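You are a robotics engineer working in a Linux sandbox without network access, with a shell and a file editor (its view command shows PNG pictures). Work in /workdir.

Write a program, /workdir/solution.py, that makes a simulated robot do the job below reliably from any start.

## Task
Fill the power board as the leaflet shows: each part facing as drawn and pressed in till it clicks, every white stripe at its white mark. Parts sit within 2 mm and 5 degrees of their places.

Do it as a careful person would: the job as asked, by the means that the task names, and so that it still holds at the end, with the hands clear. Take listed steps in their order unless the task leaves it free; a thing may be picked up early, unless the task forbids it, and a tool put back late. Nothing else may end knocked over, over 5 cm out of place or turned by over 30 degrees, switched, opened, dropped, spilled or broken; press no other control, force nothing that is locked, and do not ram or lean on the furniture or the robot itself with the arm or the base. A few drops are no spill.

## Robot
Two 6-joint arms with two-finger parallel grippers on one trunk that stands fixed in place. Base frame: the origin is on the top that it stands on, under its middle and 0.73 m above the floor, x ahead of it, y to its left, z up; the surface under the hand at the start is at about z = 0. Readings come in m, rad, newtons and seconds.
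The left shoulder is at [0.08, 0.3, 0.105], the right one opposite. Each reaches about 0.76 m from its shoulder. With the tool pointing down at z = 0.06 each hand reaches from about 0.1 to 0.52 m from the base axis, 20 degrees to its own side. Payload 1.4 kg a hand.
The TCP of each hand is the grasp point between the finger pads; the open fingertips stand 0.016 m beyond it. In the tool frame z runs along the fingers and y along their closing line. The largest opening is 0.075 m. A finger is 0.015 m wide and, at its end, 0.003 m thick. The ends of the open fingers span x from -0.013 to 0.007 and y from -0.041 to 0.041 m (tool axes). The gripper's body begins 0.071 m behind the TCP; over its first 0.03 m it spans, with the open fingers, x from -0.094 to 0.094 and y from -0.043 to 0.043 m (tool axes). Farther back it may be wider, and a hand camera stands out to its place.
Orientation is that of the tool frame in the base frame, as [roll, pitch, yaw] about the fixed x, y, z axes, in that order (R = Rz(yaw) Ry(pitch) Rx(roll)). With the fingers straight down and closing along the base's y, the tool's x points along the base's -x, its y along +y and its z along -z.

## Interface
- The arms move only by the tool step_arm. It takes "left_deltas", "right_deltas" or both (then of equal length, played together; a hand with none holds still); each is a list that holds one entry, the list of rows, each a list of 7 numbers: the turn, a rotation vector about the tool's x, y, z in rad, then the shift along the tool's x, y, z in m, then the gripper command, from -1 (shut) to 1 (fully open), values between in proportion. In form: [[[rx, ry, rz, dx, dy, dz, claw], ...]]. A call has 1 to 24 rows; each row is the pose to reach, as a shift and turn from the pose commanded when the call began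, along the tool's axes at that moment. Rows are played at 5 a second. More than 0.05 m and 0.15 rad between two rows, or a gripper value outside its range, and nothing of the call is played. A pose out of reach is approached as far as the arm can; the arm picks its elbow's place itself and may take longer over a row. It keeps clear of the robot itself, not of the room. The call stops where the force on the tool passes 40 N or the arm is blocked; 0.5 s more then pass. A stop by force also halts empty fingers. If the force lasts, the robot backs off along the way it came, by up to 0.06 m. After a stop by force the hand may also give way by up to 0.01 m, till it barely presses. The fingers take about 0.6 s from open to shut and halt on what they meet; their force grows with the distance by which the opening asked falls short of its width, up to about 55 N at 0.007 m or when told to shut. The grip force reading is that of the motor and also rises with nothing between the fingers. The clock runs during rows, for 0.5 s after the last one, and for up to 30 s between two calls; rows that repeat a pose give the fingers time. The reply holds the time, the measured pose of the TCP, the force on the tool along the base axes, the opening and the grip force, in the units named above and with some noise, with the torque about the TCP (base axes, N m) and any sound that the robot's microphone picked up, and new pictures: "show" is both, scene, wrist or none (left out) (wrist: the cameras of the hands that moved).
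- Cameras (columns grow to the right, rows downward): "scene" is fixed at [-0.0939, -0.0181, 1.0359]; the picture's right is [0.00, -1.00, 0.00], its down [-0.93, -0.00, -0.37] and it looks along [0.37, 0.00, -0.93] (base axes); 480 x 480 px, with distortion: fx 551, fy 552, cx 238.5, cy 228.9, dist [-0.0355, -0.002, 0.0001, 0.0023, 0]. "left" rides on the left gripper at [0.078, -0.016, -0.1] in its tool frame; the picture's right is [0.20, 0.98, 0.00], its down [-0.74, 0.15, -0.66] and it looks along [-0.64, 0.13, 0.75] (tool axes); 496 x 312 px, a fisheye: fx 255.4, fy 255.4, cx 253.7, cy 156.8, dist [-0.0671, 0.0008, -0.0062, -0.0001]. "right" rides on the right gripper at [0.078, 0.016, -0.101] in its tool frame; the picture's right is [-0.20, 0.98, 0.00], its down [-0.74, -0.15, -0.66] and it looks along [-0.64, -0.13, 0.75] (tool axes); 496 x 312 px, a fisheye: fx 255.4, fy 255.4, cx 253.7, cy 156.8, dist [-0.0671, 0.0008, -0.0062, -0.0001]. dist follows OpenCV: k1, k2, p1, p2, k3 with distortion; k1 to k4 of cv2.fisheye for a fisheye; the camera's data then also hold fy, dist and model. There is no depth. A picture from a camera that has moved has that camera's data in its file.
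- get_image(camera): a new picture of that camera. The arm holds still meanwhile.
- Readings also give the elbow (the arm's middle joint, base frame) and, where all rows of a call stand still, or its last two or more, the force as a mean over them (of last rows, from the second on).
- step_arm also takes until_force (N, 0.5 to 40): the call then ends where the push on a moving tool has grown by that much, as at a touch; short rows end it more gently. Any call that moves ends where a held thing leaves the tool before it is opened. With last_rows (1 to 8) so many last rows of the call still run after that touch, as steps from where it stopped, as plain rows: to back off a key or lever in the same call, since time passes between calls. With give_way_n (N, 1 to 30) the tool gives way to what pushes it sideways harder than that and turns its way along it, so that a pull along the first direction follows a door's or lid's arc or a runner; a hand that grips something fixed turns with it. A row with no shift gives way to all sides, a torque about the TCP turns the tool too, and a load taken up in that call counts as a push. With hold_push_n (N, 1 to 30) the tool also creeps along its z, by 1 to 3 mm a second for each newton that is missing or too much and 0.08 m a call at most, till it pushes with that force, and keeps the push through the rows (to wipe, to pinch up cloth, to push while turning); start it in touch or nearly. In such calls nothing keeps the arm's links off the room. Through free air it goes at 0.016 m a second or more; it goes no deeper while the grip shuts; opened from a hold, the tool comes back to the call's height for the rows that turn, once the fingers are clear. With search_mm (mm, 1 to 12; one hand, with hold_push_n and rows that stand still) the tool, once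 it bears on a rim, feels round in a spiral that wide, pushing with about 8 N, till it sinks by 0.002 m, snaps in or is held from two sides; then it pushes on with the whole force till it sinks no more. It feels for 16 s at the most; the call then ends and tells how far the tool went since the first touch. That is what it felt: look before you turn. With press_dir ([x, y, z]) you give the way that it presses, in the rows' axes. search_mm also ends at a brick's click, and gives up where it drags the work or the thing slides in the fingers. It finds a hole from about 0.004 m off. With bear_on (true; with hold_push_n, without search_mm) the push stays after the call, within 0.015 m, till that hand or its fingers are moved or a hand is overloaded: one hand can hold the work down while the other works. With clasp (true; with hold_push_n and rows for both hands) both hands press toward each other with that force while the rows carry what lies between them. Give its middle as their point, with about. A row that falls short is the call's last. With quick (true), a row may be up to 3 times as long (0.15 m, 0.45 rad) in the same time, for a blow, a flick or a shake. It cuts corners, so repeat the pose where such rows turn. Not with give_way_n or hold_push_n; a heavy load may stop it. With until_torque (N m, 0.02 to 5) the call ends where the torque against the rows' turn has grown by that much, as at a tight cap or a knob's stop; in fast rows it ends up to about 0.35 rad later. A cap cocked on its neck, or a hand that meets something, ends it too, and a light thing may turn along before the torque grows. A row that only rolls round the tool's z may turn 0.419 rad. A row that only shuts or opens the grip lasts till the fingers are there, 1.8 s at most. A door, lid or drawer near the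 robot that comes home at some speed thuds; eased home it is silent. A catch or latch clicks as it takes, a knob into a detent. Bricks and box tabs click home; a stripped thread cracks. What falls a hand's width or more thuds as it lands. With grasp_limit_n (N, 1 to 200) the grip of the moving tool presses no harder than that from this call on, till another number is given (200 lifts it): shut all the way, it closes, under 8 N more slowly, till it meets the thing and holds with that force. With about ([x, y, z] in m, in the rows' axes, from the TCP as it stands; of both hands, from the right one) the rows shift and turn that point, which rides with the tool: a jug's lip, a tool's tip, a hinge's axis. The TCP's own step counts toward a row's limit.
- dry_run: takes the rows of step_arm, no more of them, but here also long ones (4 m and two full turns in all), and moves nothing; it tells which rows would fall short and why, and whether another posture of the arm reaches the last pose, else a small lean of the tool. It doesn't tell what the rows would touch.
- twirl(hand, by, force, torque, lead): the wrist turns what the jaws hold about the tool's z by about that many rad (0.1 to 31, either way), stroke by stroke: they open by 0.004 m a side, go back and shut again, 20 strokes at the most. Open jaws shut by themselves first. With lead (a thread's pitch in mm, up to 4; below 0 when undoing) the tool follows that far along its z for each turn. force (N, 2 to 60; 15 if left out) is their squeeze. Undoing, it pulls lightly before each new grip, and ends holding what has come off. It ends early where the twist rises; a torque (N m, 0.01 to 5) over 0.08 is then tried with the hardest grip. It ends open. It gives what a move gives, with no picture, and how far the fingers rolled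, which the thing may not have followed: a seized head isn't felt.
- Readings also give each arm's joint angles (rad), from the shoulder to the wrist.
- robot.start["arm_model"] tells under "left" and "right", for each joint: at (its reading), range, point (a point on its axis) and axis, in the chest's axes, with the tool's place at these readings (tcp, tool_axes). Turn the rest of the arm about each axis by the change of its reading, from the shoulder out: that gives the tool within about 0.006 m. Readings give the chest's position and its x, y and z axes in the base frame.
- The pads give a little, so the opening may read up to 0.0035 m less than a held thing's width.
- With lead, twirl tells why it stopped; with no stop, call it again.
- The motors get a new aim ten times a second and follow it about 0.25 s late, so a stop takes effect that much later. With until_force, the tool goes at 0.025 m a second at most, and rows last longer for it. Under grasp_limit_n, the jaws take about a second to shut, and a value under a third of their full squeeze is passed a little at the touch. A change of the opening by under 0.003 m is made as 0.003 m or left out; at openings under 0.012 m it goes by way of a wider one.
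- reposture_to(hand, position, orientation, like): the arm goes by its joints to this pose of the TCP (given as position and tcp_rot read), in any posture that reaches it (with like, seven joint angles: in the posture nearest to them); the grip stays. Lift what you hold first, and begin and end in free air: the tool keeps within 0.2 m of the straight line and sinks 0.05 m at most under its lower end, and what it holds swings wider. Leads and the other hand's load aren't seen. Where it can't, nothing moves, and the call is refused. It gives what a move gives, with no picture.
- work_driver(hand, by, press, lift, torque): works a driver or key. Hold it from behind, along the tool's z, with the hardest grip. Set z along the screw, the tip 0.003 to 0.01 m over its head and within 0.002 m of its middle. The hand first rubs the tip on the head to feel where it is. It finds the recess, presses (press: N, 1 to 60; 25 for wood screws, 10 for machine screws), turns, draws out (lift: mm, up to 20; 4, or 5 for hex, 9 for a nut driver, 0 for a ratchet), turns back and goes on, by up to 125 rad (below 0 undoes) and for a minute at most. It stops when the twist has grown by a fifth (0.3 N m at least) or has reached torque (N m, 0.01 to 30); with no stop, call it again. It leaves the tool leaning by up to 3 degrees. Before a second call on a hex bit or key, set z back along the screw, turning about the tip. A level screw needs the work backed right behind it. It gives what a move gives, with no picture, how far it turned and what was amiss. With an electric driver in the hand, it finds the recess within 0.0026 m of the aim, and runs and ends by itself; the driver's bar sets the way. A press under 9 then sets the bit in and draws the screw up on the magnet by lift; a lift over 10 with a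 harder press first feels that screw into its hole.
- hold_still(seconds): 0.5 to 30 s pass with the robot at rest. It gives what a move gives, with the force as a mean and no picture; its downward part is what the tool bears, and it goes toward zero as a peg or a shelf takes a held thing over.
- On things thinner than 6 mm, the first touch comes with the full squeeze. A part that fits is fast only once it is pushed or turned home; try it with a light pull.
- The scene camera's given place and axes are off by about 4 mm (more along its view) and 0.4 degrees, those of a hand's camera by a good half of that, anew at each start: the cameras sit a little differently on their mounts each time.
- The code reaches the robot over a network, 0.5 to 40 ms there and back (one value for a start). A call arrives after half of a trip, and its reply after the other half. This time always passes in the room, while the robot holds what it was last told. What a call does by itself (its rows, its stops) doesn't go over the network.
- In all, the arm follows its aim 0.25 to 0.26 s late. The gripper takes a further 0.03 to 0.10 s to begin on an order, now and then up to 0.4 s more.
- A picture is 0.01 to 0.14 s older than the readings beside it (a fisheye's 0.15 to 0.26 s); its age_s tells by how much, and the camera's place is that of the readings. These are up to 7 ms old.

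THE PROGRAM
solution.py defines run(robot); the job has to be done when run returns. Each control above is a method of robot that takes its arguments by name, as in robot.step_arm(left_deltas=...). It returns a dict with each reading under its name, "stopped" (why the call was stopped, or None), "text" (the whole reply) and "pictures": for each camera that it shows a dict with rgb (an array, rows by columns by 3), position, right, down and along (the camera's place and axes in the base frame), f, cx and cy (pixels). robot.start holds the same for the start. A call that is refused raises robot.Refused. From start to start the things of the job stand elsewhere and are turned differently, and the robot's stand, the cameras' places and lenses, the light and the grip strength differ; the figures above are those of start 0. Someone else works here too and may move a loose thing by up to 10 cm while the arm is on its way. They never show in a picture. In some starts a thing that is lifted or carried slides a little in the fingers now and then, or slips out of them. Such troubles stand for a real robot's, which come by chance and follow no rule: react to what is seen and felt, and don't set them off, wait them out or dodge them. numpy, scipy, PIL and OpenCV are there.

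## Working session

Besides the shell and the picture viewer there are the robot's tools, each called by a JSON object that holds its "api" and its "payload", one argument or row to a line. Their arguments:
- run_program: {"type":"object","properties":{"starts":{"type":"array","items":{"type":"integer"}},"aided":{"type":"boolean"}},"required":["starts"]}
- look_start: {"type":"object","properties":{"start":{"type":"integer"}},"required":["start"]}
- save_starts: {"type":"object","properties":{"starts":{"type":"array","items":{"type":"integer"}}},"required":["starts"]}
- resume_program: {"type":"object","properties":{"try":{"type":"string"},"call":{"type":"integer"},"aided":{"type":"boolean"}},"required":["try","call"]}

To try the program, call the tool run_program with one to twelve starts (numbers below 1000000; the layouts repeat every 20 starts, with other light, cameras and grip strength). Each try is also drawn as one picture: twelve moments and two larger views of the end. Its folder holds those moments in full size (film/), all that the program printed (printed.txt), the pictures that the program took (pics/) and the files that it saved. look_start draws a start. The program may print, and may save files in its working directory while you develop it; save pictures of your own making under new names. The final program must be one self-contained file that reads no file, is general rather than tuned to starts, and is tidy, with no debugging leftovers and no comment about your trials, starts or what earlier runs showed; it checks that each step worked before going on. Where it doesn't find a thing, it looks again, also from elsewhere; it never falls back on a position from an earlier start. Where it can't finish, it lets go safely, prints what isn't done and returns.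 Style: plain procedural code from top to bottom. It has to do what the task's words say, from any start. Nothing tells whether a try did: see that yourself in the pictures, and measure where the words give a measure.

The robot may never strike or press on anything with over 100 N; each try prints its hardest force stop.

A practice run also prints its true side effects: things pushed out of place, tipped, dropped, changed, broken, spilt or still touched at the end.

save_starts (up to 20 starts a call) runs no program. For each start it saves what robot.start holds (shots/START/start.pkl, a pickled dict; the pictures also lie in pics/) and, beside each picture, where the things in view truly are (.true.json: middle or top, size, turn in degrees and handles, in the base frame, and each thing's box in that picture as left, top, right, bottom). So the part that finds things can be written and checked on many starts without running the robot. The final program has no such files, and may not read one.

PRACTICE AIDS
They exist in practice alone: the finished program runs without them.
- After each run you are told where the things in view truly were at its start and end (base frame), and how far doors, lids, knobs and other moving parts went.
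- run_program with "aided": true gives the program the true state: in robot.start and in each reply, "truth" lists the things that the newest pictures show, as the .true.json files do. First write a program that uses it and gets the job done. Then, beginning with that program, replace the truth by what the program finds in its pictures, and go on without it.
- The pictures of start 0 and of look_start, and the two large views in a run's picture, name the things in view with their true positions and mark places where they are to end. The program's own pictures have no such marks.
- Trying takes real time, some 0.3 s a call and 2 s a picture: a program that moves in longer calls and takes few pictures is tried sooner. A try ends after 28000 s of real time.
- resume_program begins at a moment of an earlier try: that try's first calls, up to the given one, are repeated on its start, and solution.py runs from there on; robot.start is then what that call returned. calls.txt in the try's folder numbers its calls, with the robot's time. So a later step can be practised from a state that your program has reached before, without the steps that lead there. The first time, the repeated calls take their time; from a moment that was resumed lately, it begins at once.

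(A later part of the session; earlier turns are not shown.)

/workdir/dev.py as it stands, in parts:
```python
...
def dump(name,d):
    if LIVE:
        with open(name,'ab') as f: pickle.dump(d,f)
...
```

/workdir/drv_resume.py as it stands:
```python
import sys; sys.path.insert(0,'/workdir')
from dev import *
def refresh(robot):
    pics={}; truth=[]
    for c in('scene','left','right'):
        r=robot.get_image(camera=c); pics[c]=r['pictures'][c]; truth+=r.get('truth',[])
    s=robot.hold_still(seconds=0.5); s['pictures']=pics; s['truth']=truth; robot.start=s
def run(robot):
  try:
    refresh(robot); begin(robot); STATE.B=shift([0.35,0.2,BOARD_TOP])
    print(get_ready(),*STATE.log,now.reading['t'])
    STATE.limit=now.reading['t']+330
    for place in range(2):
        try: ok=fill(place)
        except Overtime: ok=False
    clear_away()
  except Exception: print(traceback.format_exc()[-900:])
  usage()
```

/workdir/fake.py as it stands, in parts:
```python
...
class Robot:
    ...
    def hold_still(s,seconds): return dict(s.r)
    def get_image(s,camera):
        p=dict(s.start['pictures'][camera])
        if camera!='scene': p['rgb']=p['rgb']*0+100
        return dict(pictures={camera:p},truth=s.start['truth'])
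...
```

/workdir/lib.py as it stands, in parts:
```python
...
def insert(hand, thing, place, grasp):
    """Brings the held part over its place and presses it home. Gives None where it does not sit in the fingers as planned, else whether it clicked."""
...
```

```bash
cd /workdir; cat src/60_handling.py
```

```text
# ---------------------------------------------------------------- handling

def parked(hand):
    return joints_for(hand, pose(turn(0.3 * SIDE[hand] * Z) @ turn(-0.3 * Y) @ np.diag([-1, 1, -1]), [0.3, 0.42 * SIDE[hand], 0.17]))


def park(hand):
    return abs(true_joints(hand) - parked(hand)).max() < 0.06 or travel(hand, parked(hand), rest=1)


def reach(hand, G):
    """Brings the hand to the pose G, and the other arm out of its way."""
    goal, other = joints_for(hand, G), OTHER[hand]
    if not within_limits(goal, 0):
        return False
    if ball_distance(body_balls(hand, goal), body_balls(other, true_joints(other))) < 0.07:
        park(other)
    return travel(hand, goal) or (park(other) and travel(hand, goal)) or (park(hand) and travel(hand, goal))


def pose_over(hand, G, way):
    """A pose some centimetres from G along the way, leant and set outward if need be, from which the arm can travel freely."""
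    outward = unit((G[:3, 3] - shoulder(hand)) * [1, 1, 0])
    height, lean, out = grid(np.arange(0.02, 0.1, 0.01), np.array([0, 0.1, 0.2, 0.3, -0.15, -0.3]), np.array([0, 0.4]))
    poses = pose(Rotation.from_rotvec(lean[:, None] * np.cross(outward, Z)).as_matrix() @ G[:3, :3],
                 G[:3, 3] + height[:, None] * (way + out[:, None] * outward))
    q = joints_for(hand, poses)
    worth = np.minimum(clearance(hand, q, all_blocks()), 0.022) - 0.02 * abs(lean) - 0.015 * out - 0.1 * abs(height - 0.05)
    return poses[np.where(within_limits(q, 0.03), worth, -1).argmax()]


def back_away(hand, way, distance=0.015):
    """Draws the hand straight back a little, and then on into free air."""
    G = true_tool(hand)
    glide(hand, shift(distance * way) @ G, 0.006, 0)
    glide(hand, pose_over(hand, G, way), rest=0)


def steering(view):
    """What takes a pose as a hand's picture has it into the pose to command."""
    return true_tool(view.hand) @ inverse(tool_in(view, view.hand))


def hold(hand, thing, T):
    thing.hand, thing.pose, now.held[hand], now.gripped[hand] = hand, inverse(T), thing, width_of(hand)


def let_go(hand, wider):
    thing, now.held[hand] = now.held[hand], None
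    if thing.hand == hand:
        thing.hand, thing.pose, thing.clearness = None, inverse(board_pose()) @ pose_of(thing), None
    grip(hand, min(now.gripped[hand] + 0.002 + wider, WIDEST))


def close_on(hand, grasp, opening):
    """Shuts the fingers, and opens them again unless they have come to the width of the grasp."""
    if -0.005 < grip(hand, 0) - grasp.width < 0.002:
        return True
    grip(hand, opening)
    return False


def differs(thing, A, B, distance, angle):
    """Whether two poses of a thing lie farther apart than this."""
    return np.linalg.norm(carry(A, thing.model.middle) - carry(B, thing.model.middle)) > distance or np.linalg.norm(gap(A, B)[:3]) > angle


def pull_out(hand, pad):
    """Draws the held part's pins out of a pad while the other hand holds that down. Where they don't come out, it lets the part go. Tells whether they have."""
    other, start, point, free = OTHER[hand], true_tool(hand), pose_of(now.held[hand])[:3, 3], False
    options = pinnings(other, pad, now.held[hand])
    costs = pinning_costs(options, hand, start, width_of(hand))
    grip(other, 0)
    if np.isfinite(costs.min()) and travel(other, joints_for(other, shift(0.035 * Z) @ options.G[costs.argmin()])):
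        G = options.G[costs.argmin()]
        glide(other, G, 0.008, free=False)
        push(other, carry(G, 0.016 * Z), 26)
        pinned = true_tool(other)[2, 3]
        for force in (6, 9, 12, 12, 14, 14, 16, 16, 18, 18, 20, 20):
            push(hand, point, -force)
            tipped = true_tool(other)[2, 3] - pinned > 0.005
            free = true_tool(hand)[2, 3] - start[2, 3] > 0.014 and not tipped
            if free or tipped:
                break
        glide(hand, shift(0.035 * free * Z) @ start, 0.008, free=False)
        push(other, carry(G, 0.016 * Z), 0)
        glide(other, shift(0.035 * Z) @ G, rest=0)
    park(other)
    if not free:
        let_go(hand, 0.012)
    return free


def pick(hand, thing, grasp):
    """Takes the thing up. Gives None where it does not lie as planned, else whether the grasp worked."""
    planned, back_out = pose_of(thing), -grasp.G[:3, 2]
    park(OTHER[hand])
    grip(hand, grasp.opening)
    if not reach(hand, pose_over(hand, planned @ grasp.approach, unit(Z + back_out))):
        return False
    for back in (0.025, 0.004):
        view = look(hand)
        check_things(view, thing)
        outline = min(pose_of(thing) @ flips_of(thing.kind), key=lambda P: np.linalg.norm(gap(P, planned)[:3]))
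        flipped = differs(thing, planned, pose_of(thing), 1, 0.5) and not thing.fumbles
        if thing.clearness is None or flipped or differs(thing, planned, outline, 0.008, 0.17):
            if back < 0.01:
                back_away(hand, back_out)
            return None
        G = steering(view) @ outline @ grasp.approach
        if glide(hand, G @ shift(-back * Z)):
            back_away(hand, back_out)
            return False
        settle(hand, G @ shift(-back * Z), 0.0015)
    glide(hand, G, free=False)
    if not close_on(hand, grasp, grasp.opening):
        back_away(hand, back_out)
        return False
    pad = pad_under(thing)
    hold(hand, thing, inverse(pose_of(thing)) @ outline @ grasp.T)
    free = pad is None or pull_out(hand, pad)
    back_away(hand, Z)
    if free:
        hold_look(hand, 1.3)
    return free


def hand_over(giver, thing, way):
    """Passes the thing to the other hand. Gives None where it does not sit as planned, else whether the new grasp worked."""
    taker, planned, opening = OTHER[giver], thing.pose, min(way.take.width + 0.014, WIDEST)
    grip(taker, opening)
    if not (reach(giver, way.P @ inverse(thing.pose)) and travel(taker, joints_for(taker, pose_of(thing) @ way.take.T @ shift(-0.045 * Z)))):
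        return False
    hold_look(giver)
    for back in (0.022, 0):
        view = look(taker)
        score, P = refit([view], thing, spread_about(thing.model, pose_of(thing), 0.03, 0.003), back > 0)
        if differs(thing, planned, thing.pose, 0.005, 0.14) or score < 0.1:
            glide(taker, true_tool(taker) @ shift(-0.025 * Z), rest=0)
            return None if score >= 0.1 else False
        G = steering(view) @ P @ way.take.T @ shift(-back * Z)
        arrived = not glide(taker, G) and miss_of(taker, G) < 0.008
        if not arrived:
            break
        settle(taker, G, 0.0012)
    if not (arrived and close_on(taker, way.take, opening)):
        glide(taker, true_tool(taker) @ shift(-0.045 * Z), rest=0)
        hold_look(giver, 1.3)
        return False
    hold(taker, thing, way.take.T)
    let_go(giver, 0.009)
    glide(giver, true_tool(giver) @ shift(-0.05 * Z), rest=0)
    glide(taker, true_tool(taker) @ shift(-0.03 * Z))
    hold_look(taker)
    return True


def shove(hand, thing, plan):
    """Sets the shut fingertips behind the part or on it, and moves it along the bench."""
    planned, load = middle_of(thing), -4 * Z * plan.on_top
    park(OTHER[hand])
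    grip(hand, 0)
    if reach(hand, pose_over(hand, plan.G, Z)):
        for height in (0.025, 0.004 * plan.on_top):
            view = look(hand)
            check_things(view, thing)
            G = steering(view) @ shift(middle_of(thing) - planned) @ plan.G
            glide(hand, shift(height * Z) @ G)
            settle(hand, shift(height * Z) @ G, 0.0015)
        J = jacobian(hand, true_joints(hand), shift(G[:3, 3] + 0.016 * G[:3, 2]))[3:]
        start, end = (shift(J / STIFFNESS @ J.T @ (load + pull * unit(plan.way)) + load / 2000 + pull * plan.way) @ G for pull in (0, 1))
        path = joints_for(hand, np.r_[[start], line(start, end)])
        if np.isfinite(path).all():
            follow(hand, path, 0.004, 0.07, 2, free=False)
            moved = (true_tool(hand) - G)[:3, 3] * [1, 1, 0] - 0.004 * unit(plan.way)
            thing.pose = inverse(board_pose()) @ shift(moved * (0.5 if plan.on_top else 1)) @ pose_of(thing)
        back_away(hand, Z)
    grip(hand, 0.03)


def lies_handy(fuse, P, place):
    """Whether a fuse that is let go at the pose P can be taken from the bench straight to the place."""
    flat = pose(turn(np.arctan2(-P[0, 1], P[1, 1]) * Z), carry(P, fuse.model.middle) * [1, 1, 0])
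    return any(way_on(hand, fuse, place, pickings(hand, fuse, flat)) for hand in HANDS)


def put_down(hand, place=None):
    """Lays the held thing on the freest piece of bench that the hand can reach; a fuse, so that it can go on to the place."""
    thing, blocks = now.held[hand], all_blocks()
    x, y, lean, roll = grid(np.arange(0.16, 0.45, 0.03), SIDE[hand] * np.arange(0, 0.36, 0.03), np.array([-0.4, 0, 0.4]), np.arange(-2, 3) * 0.7)
    R = turns(2, np.arctan2(y - shoulder(hand)[1], x - shoulder(hand)[0]) + roll) @ turns(1, lean) @ np.diag([-1, 1, -1])
    low = np.r_[carry(thing.pose, thing.model.corners), hand_balls(hand, width_of(hand))[:, :3] + 0.002 * Z]
    G = pose(R, np.stack([x, y, 0.001 - (R[:, 2] @ low.T).min(1)], -1))
    G = G[reachable(hand, G, 0.03, 0.1)]
    middles = carry(G @ thing.pose, thing.model.middle[None])[:, 0]
    room = np.minimum(clearance(hand, joints_for(hand, G), blocks[1:]), 0.025) - 0.5 * middles[:, 2] - np.maximum(0.17 - middles[:, 0], 0) \
        + 0.7 * np.minimum(block_distances(np.insert(middles, 3, 0, -1)[:, None], blocks[1:])[:, 0], 0.07)
    G = G[np.argsort(-room)]
    handy = (M for M in G[:120:4] if place is not None and thing.kind == PLACES[place][0] == "fuse" and lies_handy(thing, M @ thing.pose, place))
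    for M in [*islice(handy, 2), *G[:4]]:
        if reach(hand, pose_over(hand, M, Z)):
            glide(hand, M, 0.008, free=False)
            break
    let_go(hand, 0.014)
    back_away(hand, Z)


# ---------------------------------------------------------------- pressing parts home

def seat_of(kind):
    """The height over its place at which a part stands when it misses, its play along x and y, and its pins' reach."""
    reach = {"control card": 27, "rectifier": 19}.get(kind, 16)
    return np.array([*{"fuse": (7, 1.4, 1), "control card": (7.4, 0.9, 1)}.get(kind, (4.7, 1.1, 1.1)), reach]) * MM


def back_off(hand, G, point):
    """A small change of every joint that lifts the point by 4 mm and otherwise only turns the tool about it."""
    twists = now.chance.normal(size=(1500, 3)) * 0.023
    steps = np.linalg.solve(jacobian(hand, joints_for(hand, G), shift(point)), np.c_[twists, np.tile(0.004 * Z, (len(twists), 1))].T).T
    stirred = np.minimum(abs(steps) / [0.011, 0.018, 0.018, 0.018, 0.018, 0.018], 1).min(1)
    return steps[(stirred - 6 * np.linalg.norm(twists, axis=1) - (steps[:, 1] > 0) - 1.0 * ~within_limits(joints_for(hand, G) + steps, 0.015)).argmax()]


def peck(hand, G, point, step):
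    """Sets the tool down lightly at the pose G. Each joint comes in from the same side every time, so friction errs alike."""
    q, way = joints_for(hand, G), -np.sign(step)
    ahead, back = (leads(hand, q, sign * way) + sign * way * BACKLASH for sign in (1, -1))
    up = np.eye(6)[1] * -0.003 / np.hypot(*(point - shoulder(hand))[:2])
    hover = q - joint_errors(hand, q) + up + ahead
    first = hover - ahead + step + back
    rows = [*spaced(hand, np.array([now.aim[hand], first]), 0.03, 0.1), first, *np.linspace(hover + step, hover, 4), hover, hover,
            *[hover - k * up for k in (1, 2, 3.2, 3.2)]]
    now.strained[hand] = True
    return play({hand: np.clip(rows, LIMITS[:, 0] + 0.003, LIMITS[:, 1] - 0.003)})


def sight_errors(thing, view):
    """Draws of how far (x, y, z, heading) a held part may truly be from where its hand's camera sees it."""
    ray = unit(carry(pose_in(view, thing), thing.model.middle) - view.camera[:3, 3])
    across = 0.00035 if view.marks >= 6 else 0.0007
    draws = now.chance.normal(size=(2000, 4)) * [across, across, across, 0.025 if thing.kind == "capacitor" else 0.008]
    draws[:, :3] += (0.0004 if view.paired else 0.001) * now.chance.normal(size=(2000, 1)) * ray
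    return draws * np.where(np.arange(2000) % 5 == 0, 2.5, 1)[:, None]


def best_aim(kind, errors, misses):
    """Where to set the part down next (x, y, z, heading), given where it has come to stand without entering."""
    touch, play_x, play_y, arm = seat_of(kind)

    def astray(v):
        return np.hypot(v[..., 0] / play_x, v[..., 1] / play_y) + abs(v[..., 3]) * arm / play_x

    weights = np.ones(len(errors))
    for miss in misses:
        weights *= 1 - 0.8 / (1 + astray(miss + errors) ** 8)
    if misses and kind != "fuse":
        weights *= np.exp(-0.5 * ((np.median([miss[2] for miss in misses]) + errors[:, 2] - touch) / 0.0003) ** 2) + 0.01
    weights /= weights.sum()
    aims = -np.r_[[weights @ errors], errors[now.chance.choice(len(errors), 100, p=weights)]]
    return aims[(np.exp(-0.5 * (astray(aims[:, None] + errors) / 1.2) ** 2) @ weights).argmax()]


def offset_from(place, view):
    """How far (x, y, z, heading) a hand's picture has the held part from its place."""
    return gap(place_pose(place), pose_in(view, now.held[view.hand]))[[3, 4, 5, 2]]


def press(hand, point, stands=lambda: False, twist=0):
    """Pushes ever harder at the point till the part clicks, unless it proves under a mild push to stand on its pins.
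    A twist turns it to and fro meanwhile. Tells whether it clicked."""
    clicks, height = now.clicks, true_tool(hand)[2, 3]
    for force, turned in [(7, 0), (12, 0), (17, 0), (22, 0)] + [(22, k * twist) for k in (1, -2, 1) if twist] + [(26, 0), (30, 0), (34, 0)]:
        if push(hand, point, force, turned) or now.clicks > clicks or height - true_tool(hand)[2, 3] > 0.018 or (force == 12 and stands()):
            break
    push(hand, point, 0)
    return now.clicks > clicks


def on_clips(thing, place):
    """Whether the thing is a fuse that lies along the clips of this place."""
    P = inverse(place_pose(place)) @ pose_of(thing)
    return thing.kind == PLACES[place][0] == "fuse" and abs(P[1, 1]) > 0.95 and (abs(carry(P, thing.model.middle) - 0.008 * Z) < (0.004, 0.009, 0.008)).all()


def bring_tips(hand, R, point, height):
    """Brings the shut fingertips of the tool, whose axes are R, to a height over the point. Gives the tool's pose for the point itself."""
    G = pose(R, point - R @ (PAD + 0.008 * Z))
    glide(hand, shift(height * Z) @ G)
    settle(hand, shift(height * Z) @ G, 0.0015)
    return G


def ease_off_stop(hand, R, end, inward):
    """Pushes at the end of a fuse that rides on an end stop, till it lies between the stops."""
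    G = bring_tips(hand, R, end - 0.007 * inward, 0.014)
    glide(hand, G, 0.005, free=False)
    for force in (2, 3, 4, 6, 9, 12):
        if (true_tool(hand) - G)[:3, 3] @ inward > 0.011 or push(hand, end, force, along=inward - 0.2 * Z):
            break
    push(hand, end, 0)
    glide(hand, shift(0.016 * Z) @ G, 0.008, 0)


def press_on_top(hand, thing, place, stuck=False):
    """Pushes a fuse that lies on its clips home with the shut fingertips, which stand over it. Tells whether it has clicked."""
    clicks, over, axis = now.clicks, true_tool(hand), board_pose()[:3, 1]
    for _ in range(5):
        view = look(hand)
        score, P = refit([view], thing, spread_about(thing.model, pose_of(thing), (0.03 + 0.07 * stuck, 0.03, 0.03), 0.002))
        thing.pose, middle = inverse(board_pose()) @ P, carry(P, thing.model.middle)
        if now.clicks > clicks or score < 0.65 or not on_clips(thing, place):
            break
        along = (middle - place_pose(place)[:3, 3]) @ axis
        if stuck or abs(along) > 0.0025:
            side = np.sign(along + 0.015 * P[2, 1] * (P[:3, 1] @ axis))
            end = place_pose(place)[:3, 3] + (along + 0.019 * side) * axis + 0.0085 * Z
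            ease_off_stop(hand, over[:3, :3], carry(steering(view), end), -side * axis)
            stuck = False
        else:
            top = carry(steering(view), middle) + 0.005 * Z
            glide(hand, shift(-0.002 * Z) @ bring_tips(hand, over[:3, :3], top, 0.004), 0.004, free=False)
            stuck = now.clicks == clicks and not press(hand, top)
        if now.clicks > clicks:
            break
        glide(hand, shift(0.01 * Z) @ true_tool(hand), 0.006, 0)
        glide(hand, over)
    return now.clicks > clicks


def leave_on_clips(hand):
    """Lets go of the fuse and shuts the fingers over it. Tells whether they have shut clear of it."""
    holding = true_tool(hand)
    let_go(hand, 0.006)
    for height in (0.019, 0.03):
        glide(hand, shift(height * Z) @ holding, 0.006, 0)
        if grip(hand, 0) < 0.005:
            return True
        grip(hand, now.gripped[hand] + 0.008)
    return False


def push_home(thing, place):
    """Comes back to a fuse that has been left on its clips and pushes it home."""
    options = [(hand, fittings(hand, thing, place, grasps_of("fuse"))) for hand in HANDS]
    options = [(grasps.cost[0] + now.chance.normal(0, 2), hand, shift(0.019 * Z) @ grasps.G[0]) for hand, grasps in options if len(grasps.G)]
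    _, hand, G = min(options, key=lambda option: option[0])
    park(OTHER[hand])
    grip(hand, 0)
    if reach(hand, pose_over(hand, G, Z)):
        glide(hand, G)
        if press_on_top(hand, thing, place, middle_of(thing)[2] < place_pose(place)[2, 3] + 0.009):
            seated(thing, place)
        back_away(hand, Z)


def seek_and_press(hand, thing, place, view):
    """Sets the held part down on its place, again and again, till it enters and can be pressed home.
    Gives None where it has slid too far in the fingers, else whether it clicked."""
    (touch, play_x, play_y, _), watched, planned, clicks = seat_of(thing.kind), view.paired, thing.pose, now.clicks
    steer, errors, misses, bias = steering(view), sight_errors(thing, view), [], np.zeros(4)
    step = back_off(hand, true_tool(hand), pose_of(thing)[:3, 3])
    for tries in range(1, 9):
        aim = best_aim(thing.kind, errors, misses)
        P = steer @ place_pose(place) @ pose(turn((aim - bias)[3] * Z), (aim - bias)[:3] + (THROAT if thing.kind == "fuse" else touch) * Z)
        if not within_limits(joints_for(hand, P @ inverse(thing.pose)), 0) or peck(hand, P @ inverse(thing.pose), P[:3, 3], step):
            break
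        view = hold_look(hand, 0.5, watched)
        landed = offset_from(place, view)
        if now.clicks > clicks or view.score < 0.1 or landed[2] > touch + 0.012:
            break
        if differs(thing, planned, thing.pose, 0.006, 0.2):
            return None
        if thing.kind == "fuse":
            between_stops = abs(landed[1]) < (play_y if landed[2] < touch - 0.0005 else 0.0004 + 0.00007 * tries)
            if abs(landed[0]) < play_x and between_stops and landed[2] < touch + 0.001:
                if leave_on_clips(hand):
                    press_on_top(hand, thing, place)
                break
        elif np.hypot(*(landed - aim)[:2]) < 0.003:
            standing = max(landed[2] - 0.0009, touch - 0.0022)
            if press(hand, pose_of(thing)[:3, 3], lambda: offset_from(place, hold_look(hand, 0.5, watched))[2] > standing, 0.07 * (thing.kind == "capacitor")):
                break
        misses.append(landed)
        bias += np.clip(landed - aim, [-0.003, -0.003, 0, -0.05], [0.003, 0.003, 0, 0.05]) * max(0.9 / tries, 0.35)
        glide(hand, shift(max(touch + aim[2] + 0.005 - landed[2], 0.003) * Z) @ true_tool(hand), 0.004, 0)
        if not now.sure[hand]:
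            glide(hand, shift(0.01 * Z) @ true_tool(hand), 0.004, 0)
            set_aim(hand)
    return now.clicks > clicks


def insert(hand, thing, place, grasp):
    """Brings the held part over its place and presses it home. Gives None where it does not sit in the fingers as planned, else whether it clicked."""
    thing.pose = thing.pose @ inverse(grasp.same)
    planned, over = thing.pose, shift((seat_of(thing.kind)[0] + 0.008) * Z) @ place_pose(place)
    if not reach(hand, pose_over(hand, over @ inverse(thing.pose), Z)):
        return False
    view = hold_look(hand)
    if differs(thing, planned, thing.pose, 0.004, 0.15):
        return None
    glide(hand, steering(view) @ over @ inverse(thing.pose))
    watched = watch(OTHER[hand], thing)
    if not watched:
        park(OTHER[hand])
    view = hold_look(hand, 1, watched)
    clicked = None if differs(thing, planned, thing.pose, 0.006, 0.2) else seek_and_press(hand, thing, place, view)
    if clicked:
        if thing.hand:
            let_go(hand, 0.007)
        seated(thing, place)
    back_away(hand, Z)
    return clicked
```

```bash
cd /workdir; sed -n 775,800p runs/036_start205/calls.txt; cat drv.py; cat drv_jam.py; cat dev.py
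```

```text
775 1216.8 s get_image
776 1218.5 s get_image
777 1221.5 s step_arm
778 1221.5 s get_image
779 1223.7 s step_arm
780 1225.5 s step_arm
781 1226.9 s step_arm
782 1228.6 s step_arm
783 1230.8 s step_arm
784 1230.8 s get_image
785 1234.6 s step_arm
786 1234.6 s get_image
787 1238.2 s step_arm
788 1241.7 s step_arm
789 1244.0 s step_arm
790 1244.1 s get_image
791 1244.3 s get_image
792 1248.9 s step_arm
793 1248.9 s get_image
794 1250.5 s step_arm
795 1251.9 s step_arm
796 1251.9 s get_image
797 1253.4 s step_arm
798 1254.8 s step_arm
799 1255.9 s step_arm
800 1257.5 s step_arm
import sys; sys.path.insert(0,'/workdir')
from dev import *
def run(robot):
  try:
    begin(robot); STATE.B=true_board(robot.start['truth'])
    print(get_ready(),*STATE.log,now.reading['t'])
    for place in range(12):
        if now.reading['t']>1900: break
        STATE.limit=now.reading['t']+400
        try: ok=fill(place)
        except Overtime: ok=False
        for h in HANDS:
            if now.held[h]: put_down(h)
    clear_away(); verdict()
  except Exception: print(traceback.format_exc()[-900:])
  usage()
import sys; sys.path.insert(0,'/workdir')
from dev import *
from drv_resume import refresh
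def run(robot):
  try:
    refresh(robot); begin(robot); STATE.B=shift([0.35,0.0,BOARD_TOP])
    print(get_ready(),*STATE.log,now.reading['t'],[mm(middle_of(t),0) for t in now.things if t.kind=='fuse'])
    now.things=[t for t in now.things if t.kind!='fuse']+[new_thing('fuse',place_pose(0)),new_thing('fuse',shift(0.003*Z)@place_pose(1))]
    seated(now.things[-2],0)
    STATE.limit=now.reading['t']+200
    try: ok=fill(1)
    except Overtime: ok=False
    clear_away()
  except Exception: print(traceback.format_exc()[-900:])
  usage()
from lib import *
import lib,pickle,time,os,inspect,traceback,resource
np.set_printoptions(precision=4,suppress=True,linewidth=200)
LIVE='runs' in os.getcwd() or 'x_start' in os.getcwd()
TRACE=open('trace.txt','w') if LIVE else None
def trace(*a):
    if TRACE: print(*[str(x).replace(', ',',') for x in a],file=TRACE,flush=True)
def mm(v,d=1): return (np.asarray(v)*1000).round(d).tolist() if d else (np.asarray(v)*1000).round().astype(int).tolist()
def deg(v): return np.degrees(v).round(1).tolist()
def dump(name,d):
    if LIVE:
        with open(name,'ab') as f: pickle.dump(d,f)
def loads(path):
    out=[]
    with open(path,'rb') as f:
        while f.peek(1): out.append(pickle.load(f))
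    return out
def said(r): return [l for l in r['text'].split('\n') if l and not l.startswith(('t:','left_','right_','chest','left joints','right joints'))]
KIND={'striped capacitor':'capacitor','board relay':'relay','ring choke':'choke','finned rectifier':'rectifier','board transformer':'transformer','terminal block':'terminal block','cartridge fuse':'fuse','control card':'control card','pink parts pad':'pink pad','grey parts pad':'grey pad'}
def true_pose(t):
    k=KIND[t['name']]; m=model_of(k)
    R=turn(np.radians(t['yaw'])*Z)@turn(np.radians(t['tilt'])*X)@turn((0 if k=='capacitor' else np.pi/2)*Z)
    if k=='fuse': R=turn(np.radians(t['yaw']+90)*Z)
    if 'pad' in k: return pose(R,[*t['centre'][:2],0])
    return pose(R,np.array(t['centre'])-R@m.middle)
def true_board(T):
    tr={x['name']:x for x in T}
    c=np.array(tr['gas nozzle']['centre'])-[.01,.4,0] if 'gas nozzle' in tr else np.array(tr['fan housing']['centre'])-[.01,-.405,0]
    return shift([c[0],c[1],BOARD_TOP])
def true_things(T,B=None):
    B=true_board(T) if B is None else B
    return [new_thing(KIND[t['name']],board_pose()@inverse(B)@true_pose(t)) for t in T if t['name'] in KIND]
def off(thing,place,P=None):
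    P=pose_of(thing) if P is None else P
    g=min((gap(place_pose(place)@s,P) for s in likenesses(thing.kind)),key=lambda g:np.linalg.norm(g[:3]))
    return f"t{deg(g[:3])} s{mm(P[:3,3]-place_pose(place)[:3,3])}"
def wrap(name):
    def deco(f):
        old=getattr(lib,name); new=lambda *a,**k: f(old,*a,**k); setattr(lib,name,new); globals()[name]=new
    return deco
STATE=Record(truth=[],pic=-1,log=[],pecks=0,known={},limit=1e9)
class Overtime(Exception): pass
def callers(n=2): return '/'.join([f.function for f in inspect.stack(0)[2:] if f.function not in('<lambda>','_','deco','<listcomp>','<genexpr>')][:n])
@wrap('play')
def _(old,aims,opening=None,**o):
    try: t='slip'; t=old(aims,opening,**o); return t
    finally:
        r=now.reading
        trace('   ',r['t'],callers(2),t or '',said(r) or '',*[f"{h[0]} p{mm(true_tool(h)[:3,3])} e{mm(now.aim[h]-read_joints(h),0)} f{r[h+'_ft_force']} w{r[h+'_width']*1000:.1f}" for h in aims])
def compact(v):
    return dict(rgb=v.rgb.astype(np.uint8),lens=v.lens,camera=v.camera,hand=v.hand,marks=v.marks,board=board_pose(),balls=v.balls,t=now.reading['t'],q=getattr(v,'q',None),
                tool=tool_in(v,v.hand) if v.hand!='scene' else None,truth=STATE.truth,errors=now.errors,things=[(t.kind,pose_in(v,t),t.hand,t.place) for t in now.things])
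@wrap('look')
def _(old,name):
    if name in HANDS and not now.strained[name] and abs(now.aim[name]-read_joints(name)).max()>0.035: lib.play({name:[now.aim[name]]*3}); STATE.waits=getattr(STATE,'waits',0)+1
    r=now.robot.get_image(camera=name); STATE.truth=r.get('truth',[]); STATE.known.update({(t['name'],tuple(np.round(t['centre'],2))):t for t in STATE.truth}); v=make_view(name,r['pictures'][name]); STATE.pic+=1; v.n=STATE.pic
    dump('views.pkl',compact(v)|dict(tag=callers(2))); trace(f'  view#{v.n} {name} m{v.marks}',callers(2),*(['SNAP'] if 'snap' in r.get('text','') else [])); return v
FITS=[0]
def truth_near(view,thing,P):
    c=carry(P,thing.model.middle); T=[t for t in STATE.truth if KIND.get(t['name'])==thing.kind]
    if not T or not hasattr(STATE,'B'): return ''
    t=min(T,key=lambda t:np.linalg.norm(t['centre']-c)); return f"true{mm(carry(board_pose()@inverse(STATE.B),np.array(t['centre']))-c,0)}y{t['yaw']:.0f}t{t['tilt']:.0f}"
@wrap('refit')
def _(old,views,thing,spread,flip=False):
    view=views[0]; start=pose_in(view,thing); score,P=old(views,thing,spread,flip); tag=callers(2)
    dump('fits.pkl',dict(n=getattr(view,'n',-1),n2=getattr(views[-1],'n',-1),kind=thing.kind,start=start,P=P,score=score,tag=tag,spread=spread))
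    g=gap(start,P); o=np.sort(thing.odds); second=(thing.odds.round(2).tolist() if len(o)==4 else np.round([thing.odds[3:34].max(),thing.odds[36:].max()],2).tolist() if len(o)>4 else '') if flip else ''
    trace(f"  fit#{FITS[0]} {thing.kind[:5]} s{score:.2f} t{deg(g[:3])} d{mm(carry(P,thing.model.middle)-carry(start,thing.model.middle))}",second,truth_near(view,thing,P)); FITS[0]+=1
    return score,P
def say_miss(hand,G): g=gap(true_tool(hand),G); return f"{deg(g[:3])}{mm(g[3:])}"
@wrap('settle')
def _(old,hand,G,*a,**k):
    m=say_miss(hand,G); r=old(hand,G,*a,**k); trace('  settle',m,'->',say_miss(hand,G)); return r
def step(name,letter):
    @wrap(name)
    def _(old,hand,*a):
        trace(name.upper(),hand,getattr(a[0],'kind','') if a else '',now.reading['t']); STATE.pecks=0; r='slip'
        try: r=old(hand,*a); return r
        finally:
            STATE.log.append(letter+hand[0]+{True:'',False:'!',None:'?','slip':'SLIP'}[r]+(str(STATE.pecks) if STATE.pecks else '')); trace('=>',STATE.log[-1])
for n,l in (('pick','P'),('hand_over','H'),('insert','I'),('put_down','D'),('shove','G')): step(n,l)
@wrap('pull_out')
def _(old,hand,pad): trace('PULL'); r=old(hand,pad); STATE.log.append('pull'+'!'*(not r)); return r
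@wrap('peck')
def _(old,*a): STATE.pecks+=1; return old(*a)
@wrap('best_aim')
def _(old,*a): r=old(*a); trace(' aim',mm(r)); return r
@wrap('offset_from')
def _(old,place,view): r=old(place,view); trace(' landed' if 'seek' in callers(1) else ' pressed',mm(r),'tilt',mm(gap(place_pose(place),pose_in(view,now.held[view.hand]))[:2],0)); return r
@wrap('watch')
def _(old,hand,thing):
    t=time.process_time(); r=old(hand,thing); c=(true_tool(hand)@camera_mount(hand))[:3,3]-middle_of(thing); o=(true_tool(thing.hand)@camera_mount(thing.hand))[:3,3]-middle_of(thing)
    trace(' watch',r,mm(c,0),'angle',deg(np.arccos(unit(c)@unit(o))),f'cpu{time.process_time()-t:.1f}')
    if not r: STATE.log.append('nowatch')
    return r
def judge(thing):
    T=[t for t in STATE.known.values() if KIND.get(t['name'])==thing.kind]; P=pose_of(thing); F=board_pose()@inverse(STATE.B)
    if not T: return 9,9
    t=min(T,key=lambda t:np.linalg.norm(carry(F,np.array(t['centre']))-middle_of(thing))); d=np.linalg.norm((carry(F,np.array(t['centre']))-middle_of(thing))[:3 if thing.kind in GRIPS else 2]); Q=F@true_pose(t); k=thing.kind
    S=likenesses(k) if k in GRIPS else pose(turns(2,np.array([0,np.pi])))
    return d,abs(min(np.linalg.norm(gap(Q@s,P)[:3]) for s in S) if k not in('fuse','capacitor') else np.arccos(min(abs(P[:3,1]@Q[:3,1]),1)) if k=='fuse' else np.arccos(P[2,2].clip(-1,1))-np.radians(t['tilt']))
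@wrap('examine')
def _(old,thing):
    trace('EXAMINE',thing.kind,now.reading['t'],mm(middle_of(thing),0)); STATE.known={}; old(thing); d,a=judge(thing)
    s=f"E{thing.clearness or 0:.1f}"+(f"({d*1000:.0f}/{np.degrees(a):.0f})" if (d>.005 or a>.12) and d<1 else ''); STATE.log.append(s); trace('=>',s,mm(middle_of(thing),0),thing.odds[:4].round(1))
    dump('fits.pkl',dict(n=STATE.pic,kind=thing.kind,start=pose_of(thing),P=pose_of(thing),score=thing.clearness or 0,tag='examine')); trace(f'  fit#{FITS[0]} examine'); FITS[0]+=1
@wrap('search')
def _(old,*a,**k):
    trace('SEARCH',a,now.reading['t']); STATE.known={}; before=list(now.things); old(*a,**k); new=[t for t in now.things if not any(t is b for b in before)]
    s=f"S{a[0]}+{len(new)}"+''.join(f"({t.kind[:3]}{d*1000:.0f}/{np.degrees(an):.0f})" for t in new for d,an in [judge(t)] if d>.012)+''.join('-'+k[:3] for k in CUES if missing(k)); STATE.log.append(s); trace('=>',s)
@wrap('press_on_top')
def _(old,*a): STATE.log.append('top'); trace(' TOP'); return old(*a)
@wrap('ease_off_stop')
def _(old,*a): STATE.log.append('ease'); trace(' EASE',mm(a[2]),a[3].round(1)); return old(*a)
@wrap('push_home')
def _(old,*a): STATE.log.append('home'); trace('HOME'); return old(*a)
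@wrap('push')
def _(old,hand,point,force,twist=0,**k):
    c=now.clicks; r=old(hand,point,force,twist,**k)
    if now.clicks>c: STATE.log.append(f'{force:.0f}N'+'t'*(twist!=0))
    if r: STATE.log.append('blk')
    return r
@wrap('lose')
def _(old,thing): trace('LOSE',thing.kind); STATE.log.append('lose-'+thing.kind[:3]); old(thing)
@wrap('way_on')
def _(old,hand,thing,place,grasps,slack=0):
    w=old(hand,thing,place,grasps,slack); trace(' way',hand,len(grasps.T),w and f"{w.cost:.1f} {'direct' if w.take is None else 'over' if hasattr(w.take,'same') else 'twice'} w{w.grasp.width*1000:.0f} hold{w.grasp.hold*1000:.1f}"+(f" take w{w.take.width*1000:.0f} hold{w.take.hold*1000:.1f}" if w.take else '')); return w
@wrap('fill')
def _(old,place):
    trace('FILL',place,PLACES[place][0]); STATE.log=[]; t=now.reading['t']; r=False
    try: r=old(place); return r
    finally: print(place,PLACES[place][0][:3],*STATE.log,f"{now.reading['t']-t:.0f}s",'' if r else 'FAILED',flush=True)
@wrap('next_step')
def _(old,place):
    if now.reading['t']>STATE.limit: raise Overtime
    try: return old(place)
    except InterruptedError: raise
    except Exception: print(traceback.format_exc()[-500:]); raise
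def verdict():
    """true state of each place, from the truth that goes with pictures of the board"""
    STATE.known={}; look('scene'); T=list(STATE.known.values()); out=[]
    for i,(k,p) in enumerate(PLACES):
        want=STATE.B[:2,3]+np.array(p[:2])*MM+[.001*(k=='rectifier')-.005*(k=='control card'),0]; C=[t for t in T if KIND.get(t['name'])==k]
        if not C: out.append(f'{i}unseen'); continue
        t=min(C,key=lambda t:np.linalg.norm(t['centre'][:2]-want)); d=np.linalg.norm(t['centre'][:2]-want); a=(t['yaw']+90+180)%360-180
        if k in('fuse','choke'): a=(a+90)%180-90
        dz=t['centre'][2]-[.029,.029,.029,.029,.028,.034,.037,.044,.038,.043,.043,.043][i]
        if d>.0022 or abs(a)>3 or abs(dz)>.0012 or (k!='fuse' and t['tilt']>2): out.append(f"{i}{k[:3]}:d{d*1000:.0f}z{dz*1000:.0f}a{a:.0f}t{t['tilt']:.0f}")
    print('VERDICT',*out or ['ALL OK'])
def usage(): print(f"t{now.reading['t']:.0f} cpu{time.process_time():.0f} mem{resource.getrusage(0).ru_maxrss//1024}")
```

```bash
cd /workdir; cat > solution.py <<'EOF'
import sys; sys.path.insert(0,'/workdir')
import numpy as np, pickle
def run(robot):
    s=robot.start
    print(s['text'][:1500])
    r=robot.get_image(camera='scene')
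    print([(t['name'][:9],t['centre'],t['tilt']) for t in r.get('truth',[]) if 'capac' in t['name']])
    pickle.dump({k:v for k,v in s.items() if k!='pictures'},open('start788.pkl','wb'))
    robot.hold_still(seconds=2)
    r=robot.get_image(camera='scene')
    print([(t['name'][:9],t['centre'],t['tilt']) for t in r.get('truth',[]) if 'capac' in t['name']])
EOF
```

```text
(no output)
```

{"api": "resume_program", "payload": {
  "try": "036_start205",
  "call": 788,
  "aided": true
}}

```text
start 205: the program ran to its end; ended at 1244 s after 3 calls; force stops 0; side effects: pcb cap2 is still touched; picture: runs/037_start205/film.png
truly, at the start (base frame, m): striped capacitor middle [0.2, 0.14, 0.018], turned -99.0 degrees; striped capacitor middle [0.503, 0.092, 0.018], turned 127.0 degrees; striped capacitor middle [0.348, 0.305, 0.018], turned 139.0 degrees; board relay middle [0.509, 0.267, 0.008], turned -119.0 degrees; board relay middle [0.471, 0.019, 0.008], turned -179.0 degrees; ring choke middle [0.257, 0.148, 0.028], turned -120.0 degrees; finned rectifier middle [0.16, -0.22, 0.013], turned -138.0 degrees; board transformer middle [0.462, -0.305, 0.022], turned -134.0 degrees; terminal block middle [0.209, 0.0, 0.008], turned -141.0 degrees; cartridge fuse middle [0.255, 0.023, 0.005], turned 88.0 degrees; cartridge fuse middle [0.382, -0.302, 0.005], turned -40.0 degrees; control card middle [0.183, -0.091, 0.006], turned 166.0 degrees; gas nozzle middle [0.36, 0.4, 0.039], turned -90.0 degrees; pink parts pad middle [0.346, 0.207, 0.006], turned -93.0 degrees; grey parts pad middle [0.35, -0.205, 0.011], turned -90.0 degrees; fan housing middle [0.36, -0.405, 0.021], turned -90.0 degrees
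truly, at the end (base frame, m): striped capacitor middle [0.482, -0.043, 0.018], turned 77.0 degrees; striped capacitor middle [0.398, -0.005, 0.055], turned -91.0 degrees; striped capacitor middle [0.399, 0.038, 0.043], turned -90.0 degrees; board relay middle [0.297, 0.087, 0.029], turned -90.0 degrees; board relay middle [0.297, 0.044, 0.029], turned -90.0 degrees; ring choke middle [0.348, 0.008, 0.034], turned 89.0 degrees; finned rectifier middle [0.4, -0.072, 0.038], turned -91.0 degrees; board transformer middle [0.346, 0.075, 0.037], turned -90.0 degrees; terminal block middle [0.295, -0.078, 0.028], turned -91.0 degrees; cartridge fuse middle [0.289, -0.012, 0.029], turned 90.0 degrees; cartridge fuse middle [0.316, -0.012, 0.029], turned -90.0 degrees; control card middle [0.337, -0.066, 0.044], turned -90.0 degrees; pink parts pad middle [0.335, 0.213, 0.006], turned -98.0 degrees; grey parts pad middle [0.35, -0.205, 0.011], turned -90.0 degrees; power board leaflet middle [0.626, 0.001, 0.133], turned -91.0 degrees; gas nozzle middle [0.36, 0.4, 0.039], turned -90.0 degrees
t: 1241.7
left_position: [0.221, 0.1308, 0.0742]
left_tcp_rot: [3.056, 0.092, 1.946]
left_ft_force: [-2.7, 3.1, -1.7]
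left_torque: [0.02, 0.05, 0.04]
left_width: 0.0445
left_gripper_force: 0.1
left_joint angles: [0.902, -0.075, 0.0, 2.091, 1.011, 1.625, -0.291]
left_elbow: [0.06, 0.3, 0.368]
right_position: [0.4026, -0.0049, 0.0868]
right_tcp_rot: [-3.103, 0.374, -0.935]
right_ft_force: [-4.6, -3.7, -2.7]
right_torque: [0.0, -0.1, 0.04]
right_width: 0.0338
right_gripper_force: 50.8
right_joint angles: [0.668, 0.698, 0.0, 1.018, 1.374, 1.201, -1.522]
right_elbow: [0.2089, -0.182, 0.307]
left joints allow a turn about the tool's z of: [1.745, -2.618]
chest position: [-0.0001, 0.0001, 0.1049]
chest axes: [[1.0, 0.0, 0.0], [0.0, 1.0, 0.0], [0.0, 0.0, 1.0]]
stops so far: 1
[('striped c', [0.482, -0.043, 0.018], 90), ('striped c', [0.398, -0.005, 0.055], 0), ('striped c', [0.399, 0.038, 0.043], 1)]
[('striped c', [0.482, -0.043, 0.018], 90), ('striped c', [0.398, -0.005, 0.055], 0), ('striped c', [0.399, 0.038, 0.043], 1)]
```

```bash
cd /workdir; cp lib.py solution.py; ls runs | tail -3
```

```text
036_start213
036_start214
037_start205
```

```bash
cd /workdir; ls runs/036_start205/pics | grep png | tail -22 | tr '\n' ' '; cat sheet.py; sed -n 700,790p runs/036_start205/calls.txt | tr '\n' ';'
```

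```text
790_right.png 791_left.png 793_right.png 794_left.png 797_right.png 798_left.png 802_right.png 803_left.png 806_right.png 807_left.png 816_left.png 819_left.png 826_left.png 831_left.png 832_right.png 834_right.png 840_right.png 842_right.png 846_right.png 847_left.png 849_right.png 852_right.png import sys,glob,cv2,numpy as np,os
run=sys.argv[1].replace('_','_start'); a,b=int(sys.argv[2]),int(sys.argv[3]); W=int(sys.argv[4]) if len(sys.argv)>4 else 4
fs=[f for f in sorted(glob.glob(f'runs/{run}/pics/*.png'),key=lambda f:int(os.path.basename(f).split('_')[0])) if a<=int(os.path.basename(f).split('_')[0])<=b]
w=1600//W; h=int(w*312/496); ims=[]
for f in fs:
    im=cv2.resize(cv2.imread(f),(w,h),interpolation=cv2.INTER_AREA); cv2.putText(im,os.path.basename(f)[:-4],(4,16),0,0.55,(0,255,255),2); ims.append(im)
while len(ims)%W: ims.append(np.zeros_like(ims[0]))
cv2.imwrite('v/a.png',np.vstack([np.hstack(ims[i:i+W]) for i in range(0,len(ims),W)]))
700 1103.3 s step_arm;701 1103.3 s get_image;702 1106.3 s step_arm;703 1108.1 s step_arm;704 1109.4 s step_arm;705 1111.0 s step_arm;706 1112.5 s step_arm;707 1112.5 s get_image;708 1115.1 s step_arm;709 1118.2 s step_arm;710 1121.3 s step_arm;711 1121.4 s get_image;712 1122.7 s get_image;713 1124.9 s step_arm;714 1126.2 s step_arm;715 1128.6 s step_arm;716 1131.2 s step_arm;717 1131.3 s get_image;718 1132.6 s get_image;719 1135.2 s step_arm;720 1136.3 s step_arm;721 1137.5 s step_arm;722 1137.5 s get_image;723 1139.7 s step_arm;724 1141.0 s step_arm;725 1142.3 s step_arm;726 1144.1 s step_arm;727 1146.2 s step_arm;728 1146.3 s get_image;729 1149.8 s step_arm;730 1151.3 s step_arm;731 1151.4 s get_image;732 1155.0 s step_arm;733 1159.2 s step_arm;734 1160.6 s step_arm;735 1160.6 s get_image;736 1160.7 s get_image;737 1165.6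 s step_arm;738 1165.6 s get_image;739 1165.7 s get_image;740 1167.3 s step_arm;741 1168.7 s step_arm;742 1168.7 s get_image;743 1168.9 s get_image;744 1170.6 s step_arm;745 1171.7 s step_arm;746 1175.0 s step_arm;747 1175.1 s get_image;748 1175.2 s get_image;749 1176.8 s step_arm;750 1178.2 s step_arm;751 1178.2 s get_image;752 1178.3 s get_image;753 1180.0 s step_arm;754 1181.4 s step_arm;755 1182.7 s step_arm;756 1184.3 s step_arm;757 1185.8 s step_arm;758 1189.5 s step_arm;759 1190.8 s step_arm;760 1193.0 s step_arm;761 1193.1 s get_image;762 1196.1 s step_arm;763 1197.2 s step_arm;764 1197.3 s get_image;765 1200.5 s step_arm;766 1201.7 s step_arm;767 1203.4 s step_arm;768 1204.8 s step_arm;769 1206.3 s step_arm;770 1208.1 s step_arm;771 1208.1 s get_image;772 1210.9 s step_arm;773 1213.5 s step_arm;774 1216.8 s step_arm;775 1216.8 s get_image;776 1218.5 s get_image;777 1221.5 s step_arm;778 1221.5 s get_image;779 1223.7 s step_arm;780 1225.5 s step_arm;781 1226.9 s step_arm;782 1228.6 s step_arm;783 1230.8 s step_arm;784 1230.8 s get_image;785 1234.6 s step_arm;786 1234.6 s get_image;787 1238.2 s step_arm;788 1241.7 s step_arm;789 1244.0 s step_arm;790 1244.1 s get_image;
```

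```bash
cd /workdir; python sheet.py 036_205 816 847 3
```

```text
(no output)
```

View /workdir/v/a.png

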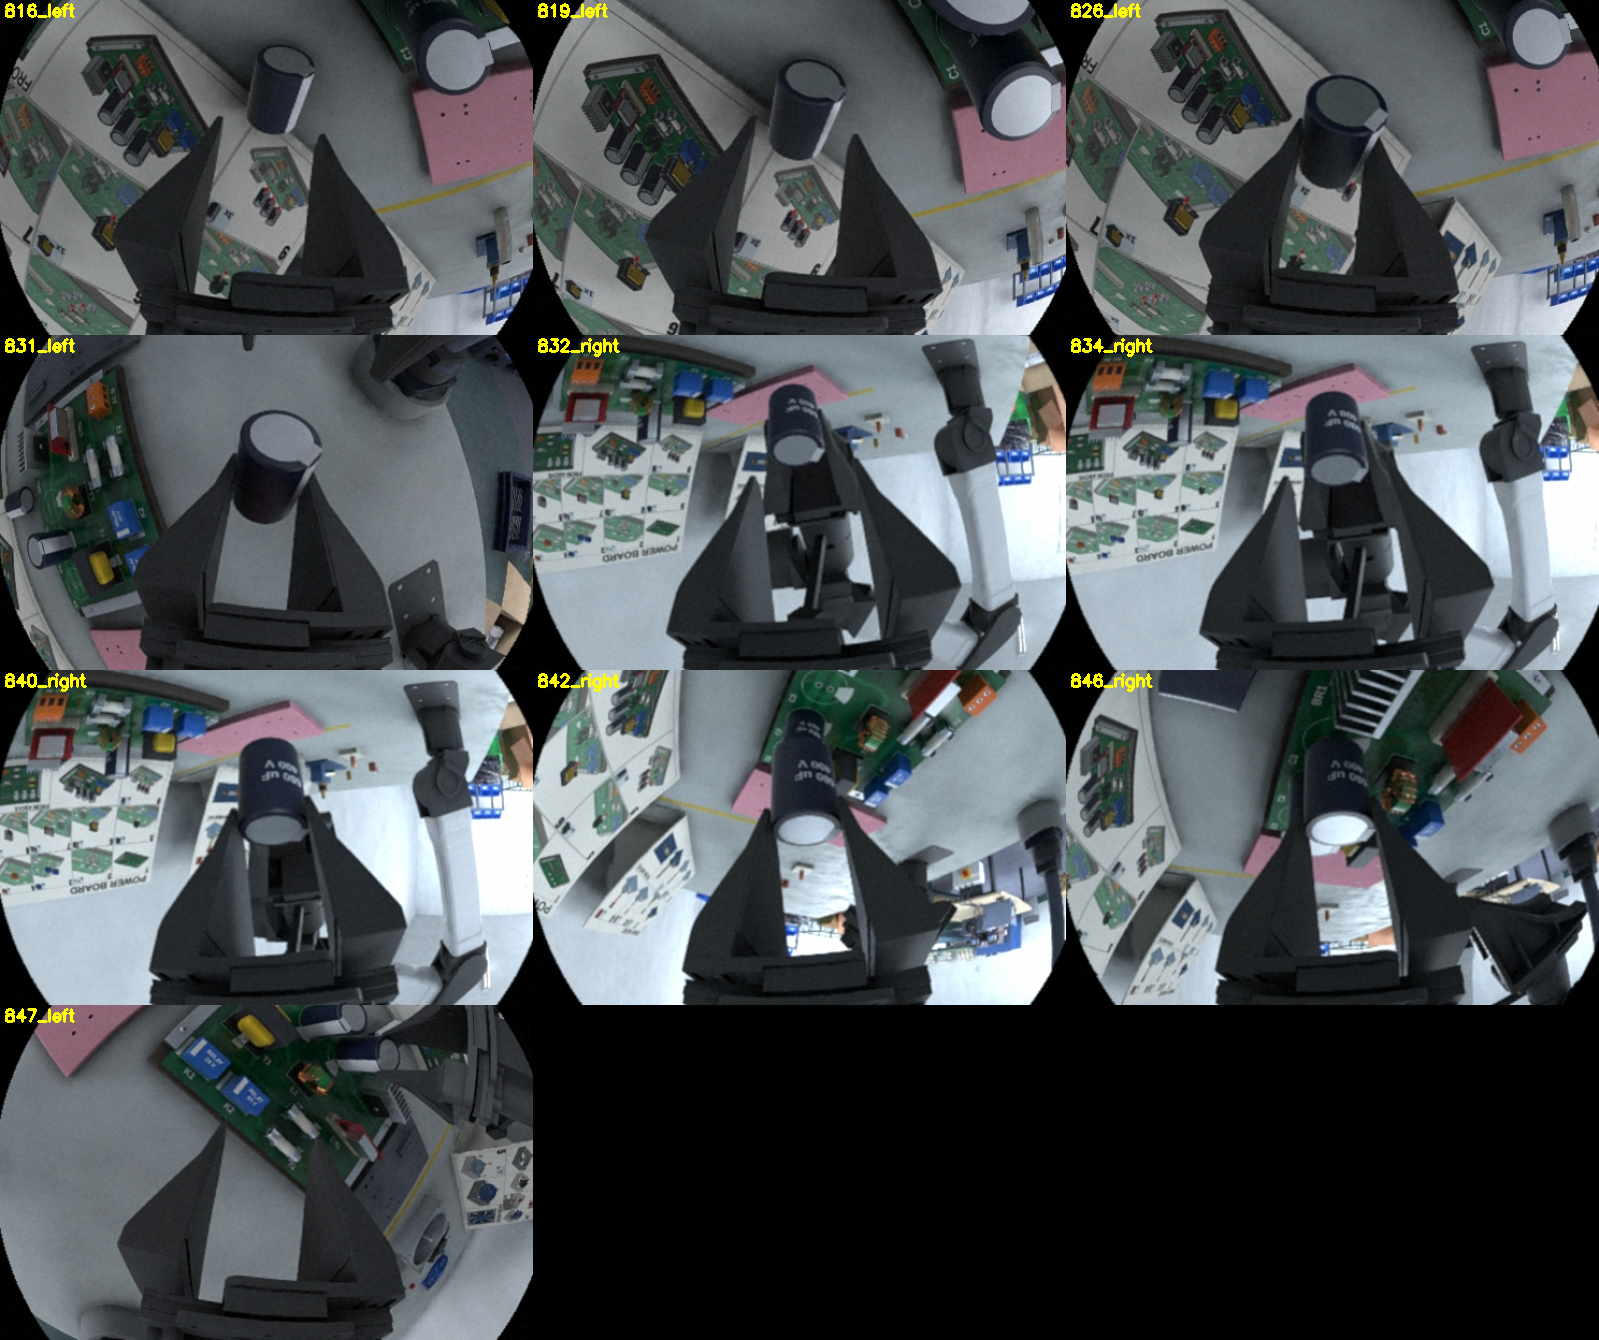

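```bash
cd /workdir; cat /tmp/rc.py; cat runs/036_start205/pics/826_left.json | head -c 900
```

```text
from dev import *
import json
start=pickle.load(open('shots/5/start.pkl','rb'))
begin(Record(start=start))
now.first_errors[:4]=.35,0,BOARD_TOP,0; set_errors(now.first_errors)
def tool(p):
    d=json.load(open(f'runs/036_start205/pics/{p}.json')); h=p.split('_')[1]
    C=pose(np.array([d['right'],d['down'],d['along']]).T,d['position']); return C@inverse(now.mount[h])
for k,(kind,_) in enumerate(PLACES[:11]):
    t=new_thing(kind,place_pose(k)); t.place=k; now.things.append(t)
A,B,R=tool('831_left')@shift(-.05*Z),tool('847_left'),tool('846_right')
qa,qb,qr=joints_for('left',A),joints_for('left',B),joints_for('right',R)
print(mm(A[:3,3],0),A[:3,2].round(2),qa,'\n',mm(B[:3,3],0),B[:3,2].round(2),qb)
cap=thing_blocks(now.things[9],pose_of(now.things[9]))
for s in np.linspace(0,1,15):
    q=qa+s*(qb-qa); G=tool_pose('left',q)
    print(f'{s:.2f}',mm(G[:3,3],0),G[:3,2].round(2),mm(block_distances(body_balls('left',q,.045),cap).min(),0),mm(clearance('left',q,all_blocks(),body_balls('right',qr),.045),0))
{"position": [0.4357, 0.0177, 0.1578], "right": [-0.7581, 0.6472, -0.0799], "down": [0.2846, 0.4386, 0.8524], "along": [0.5867, 0.6235, -0.5166], "f": 255.4, "cx": 253.7, "cy": 156.8, "fy": 255.4, "dist": [-0.0671, 0.0008, -0.0062, -0.0001], "model": "fisheye", "age_s": 0.213}
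```

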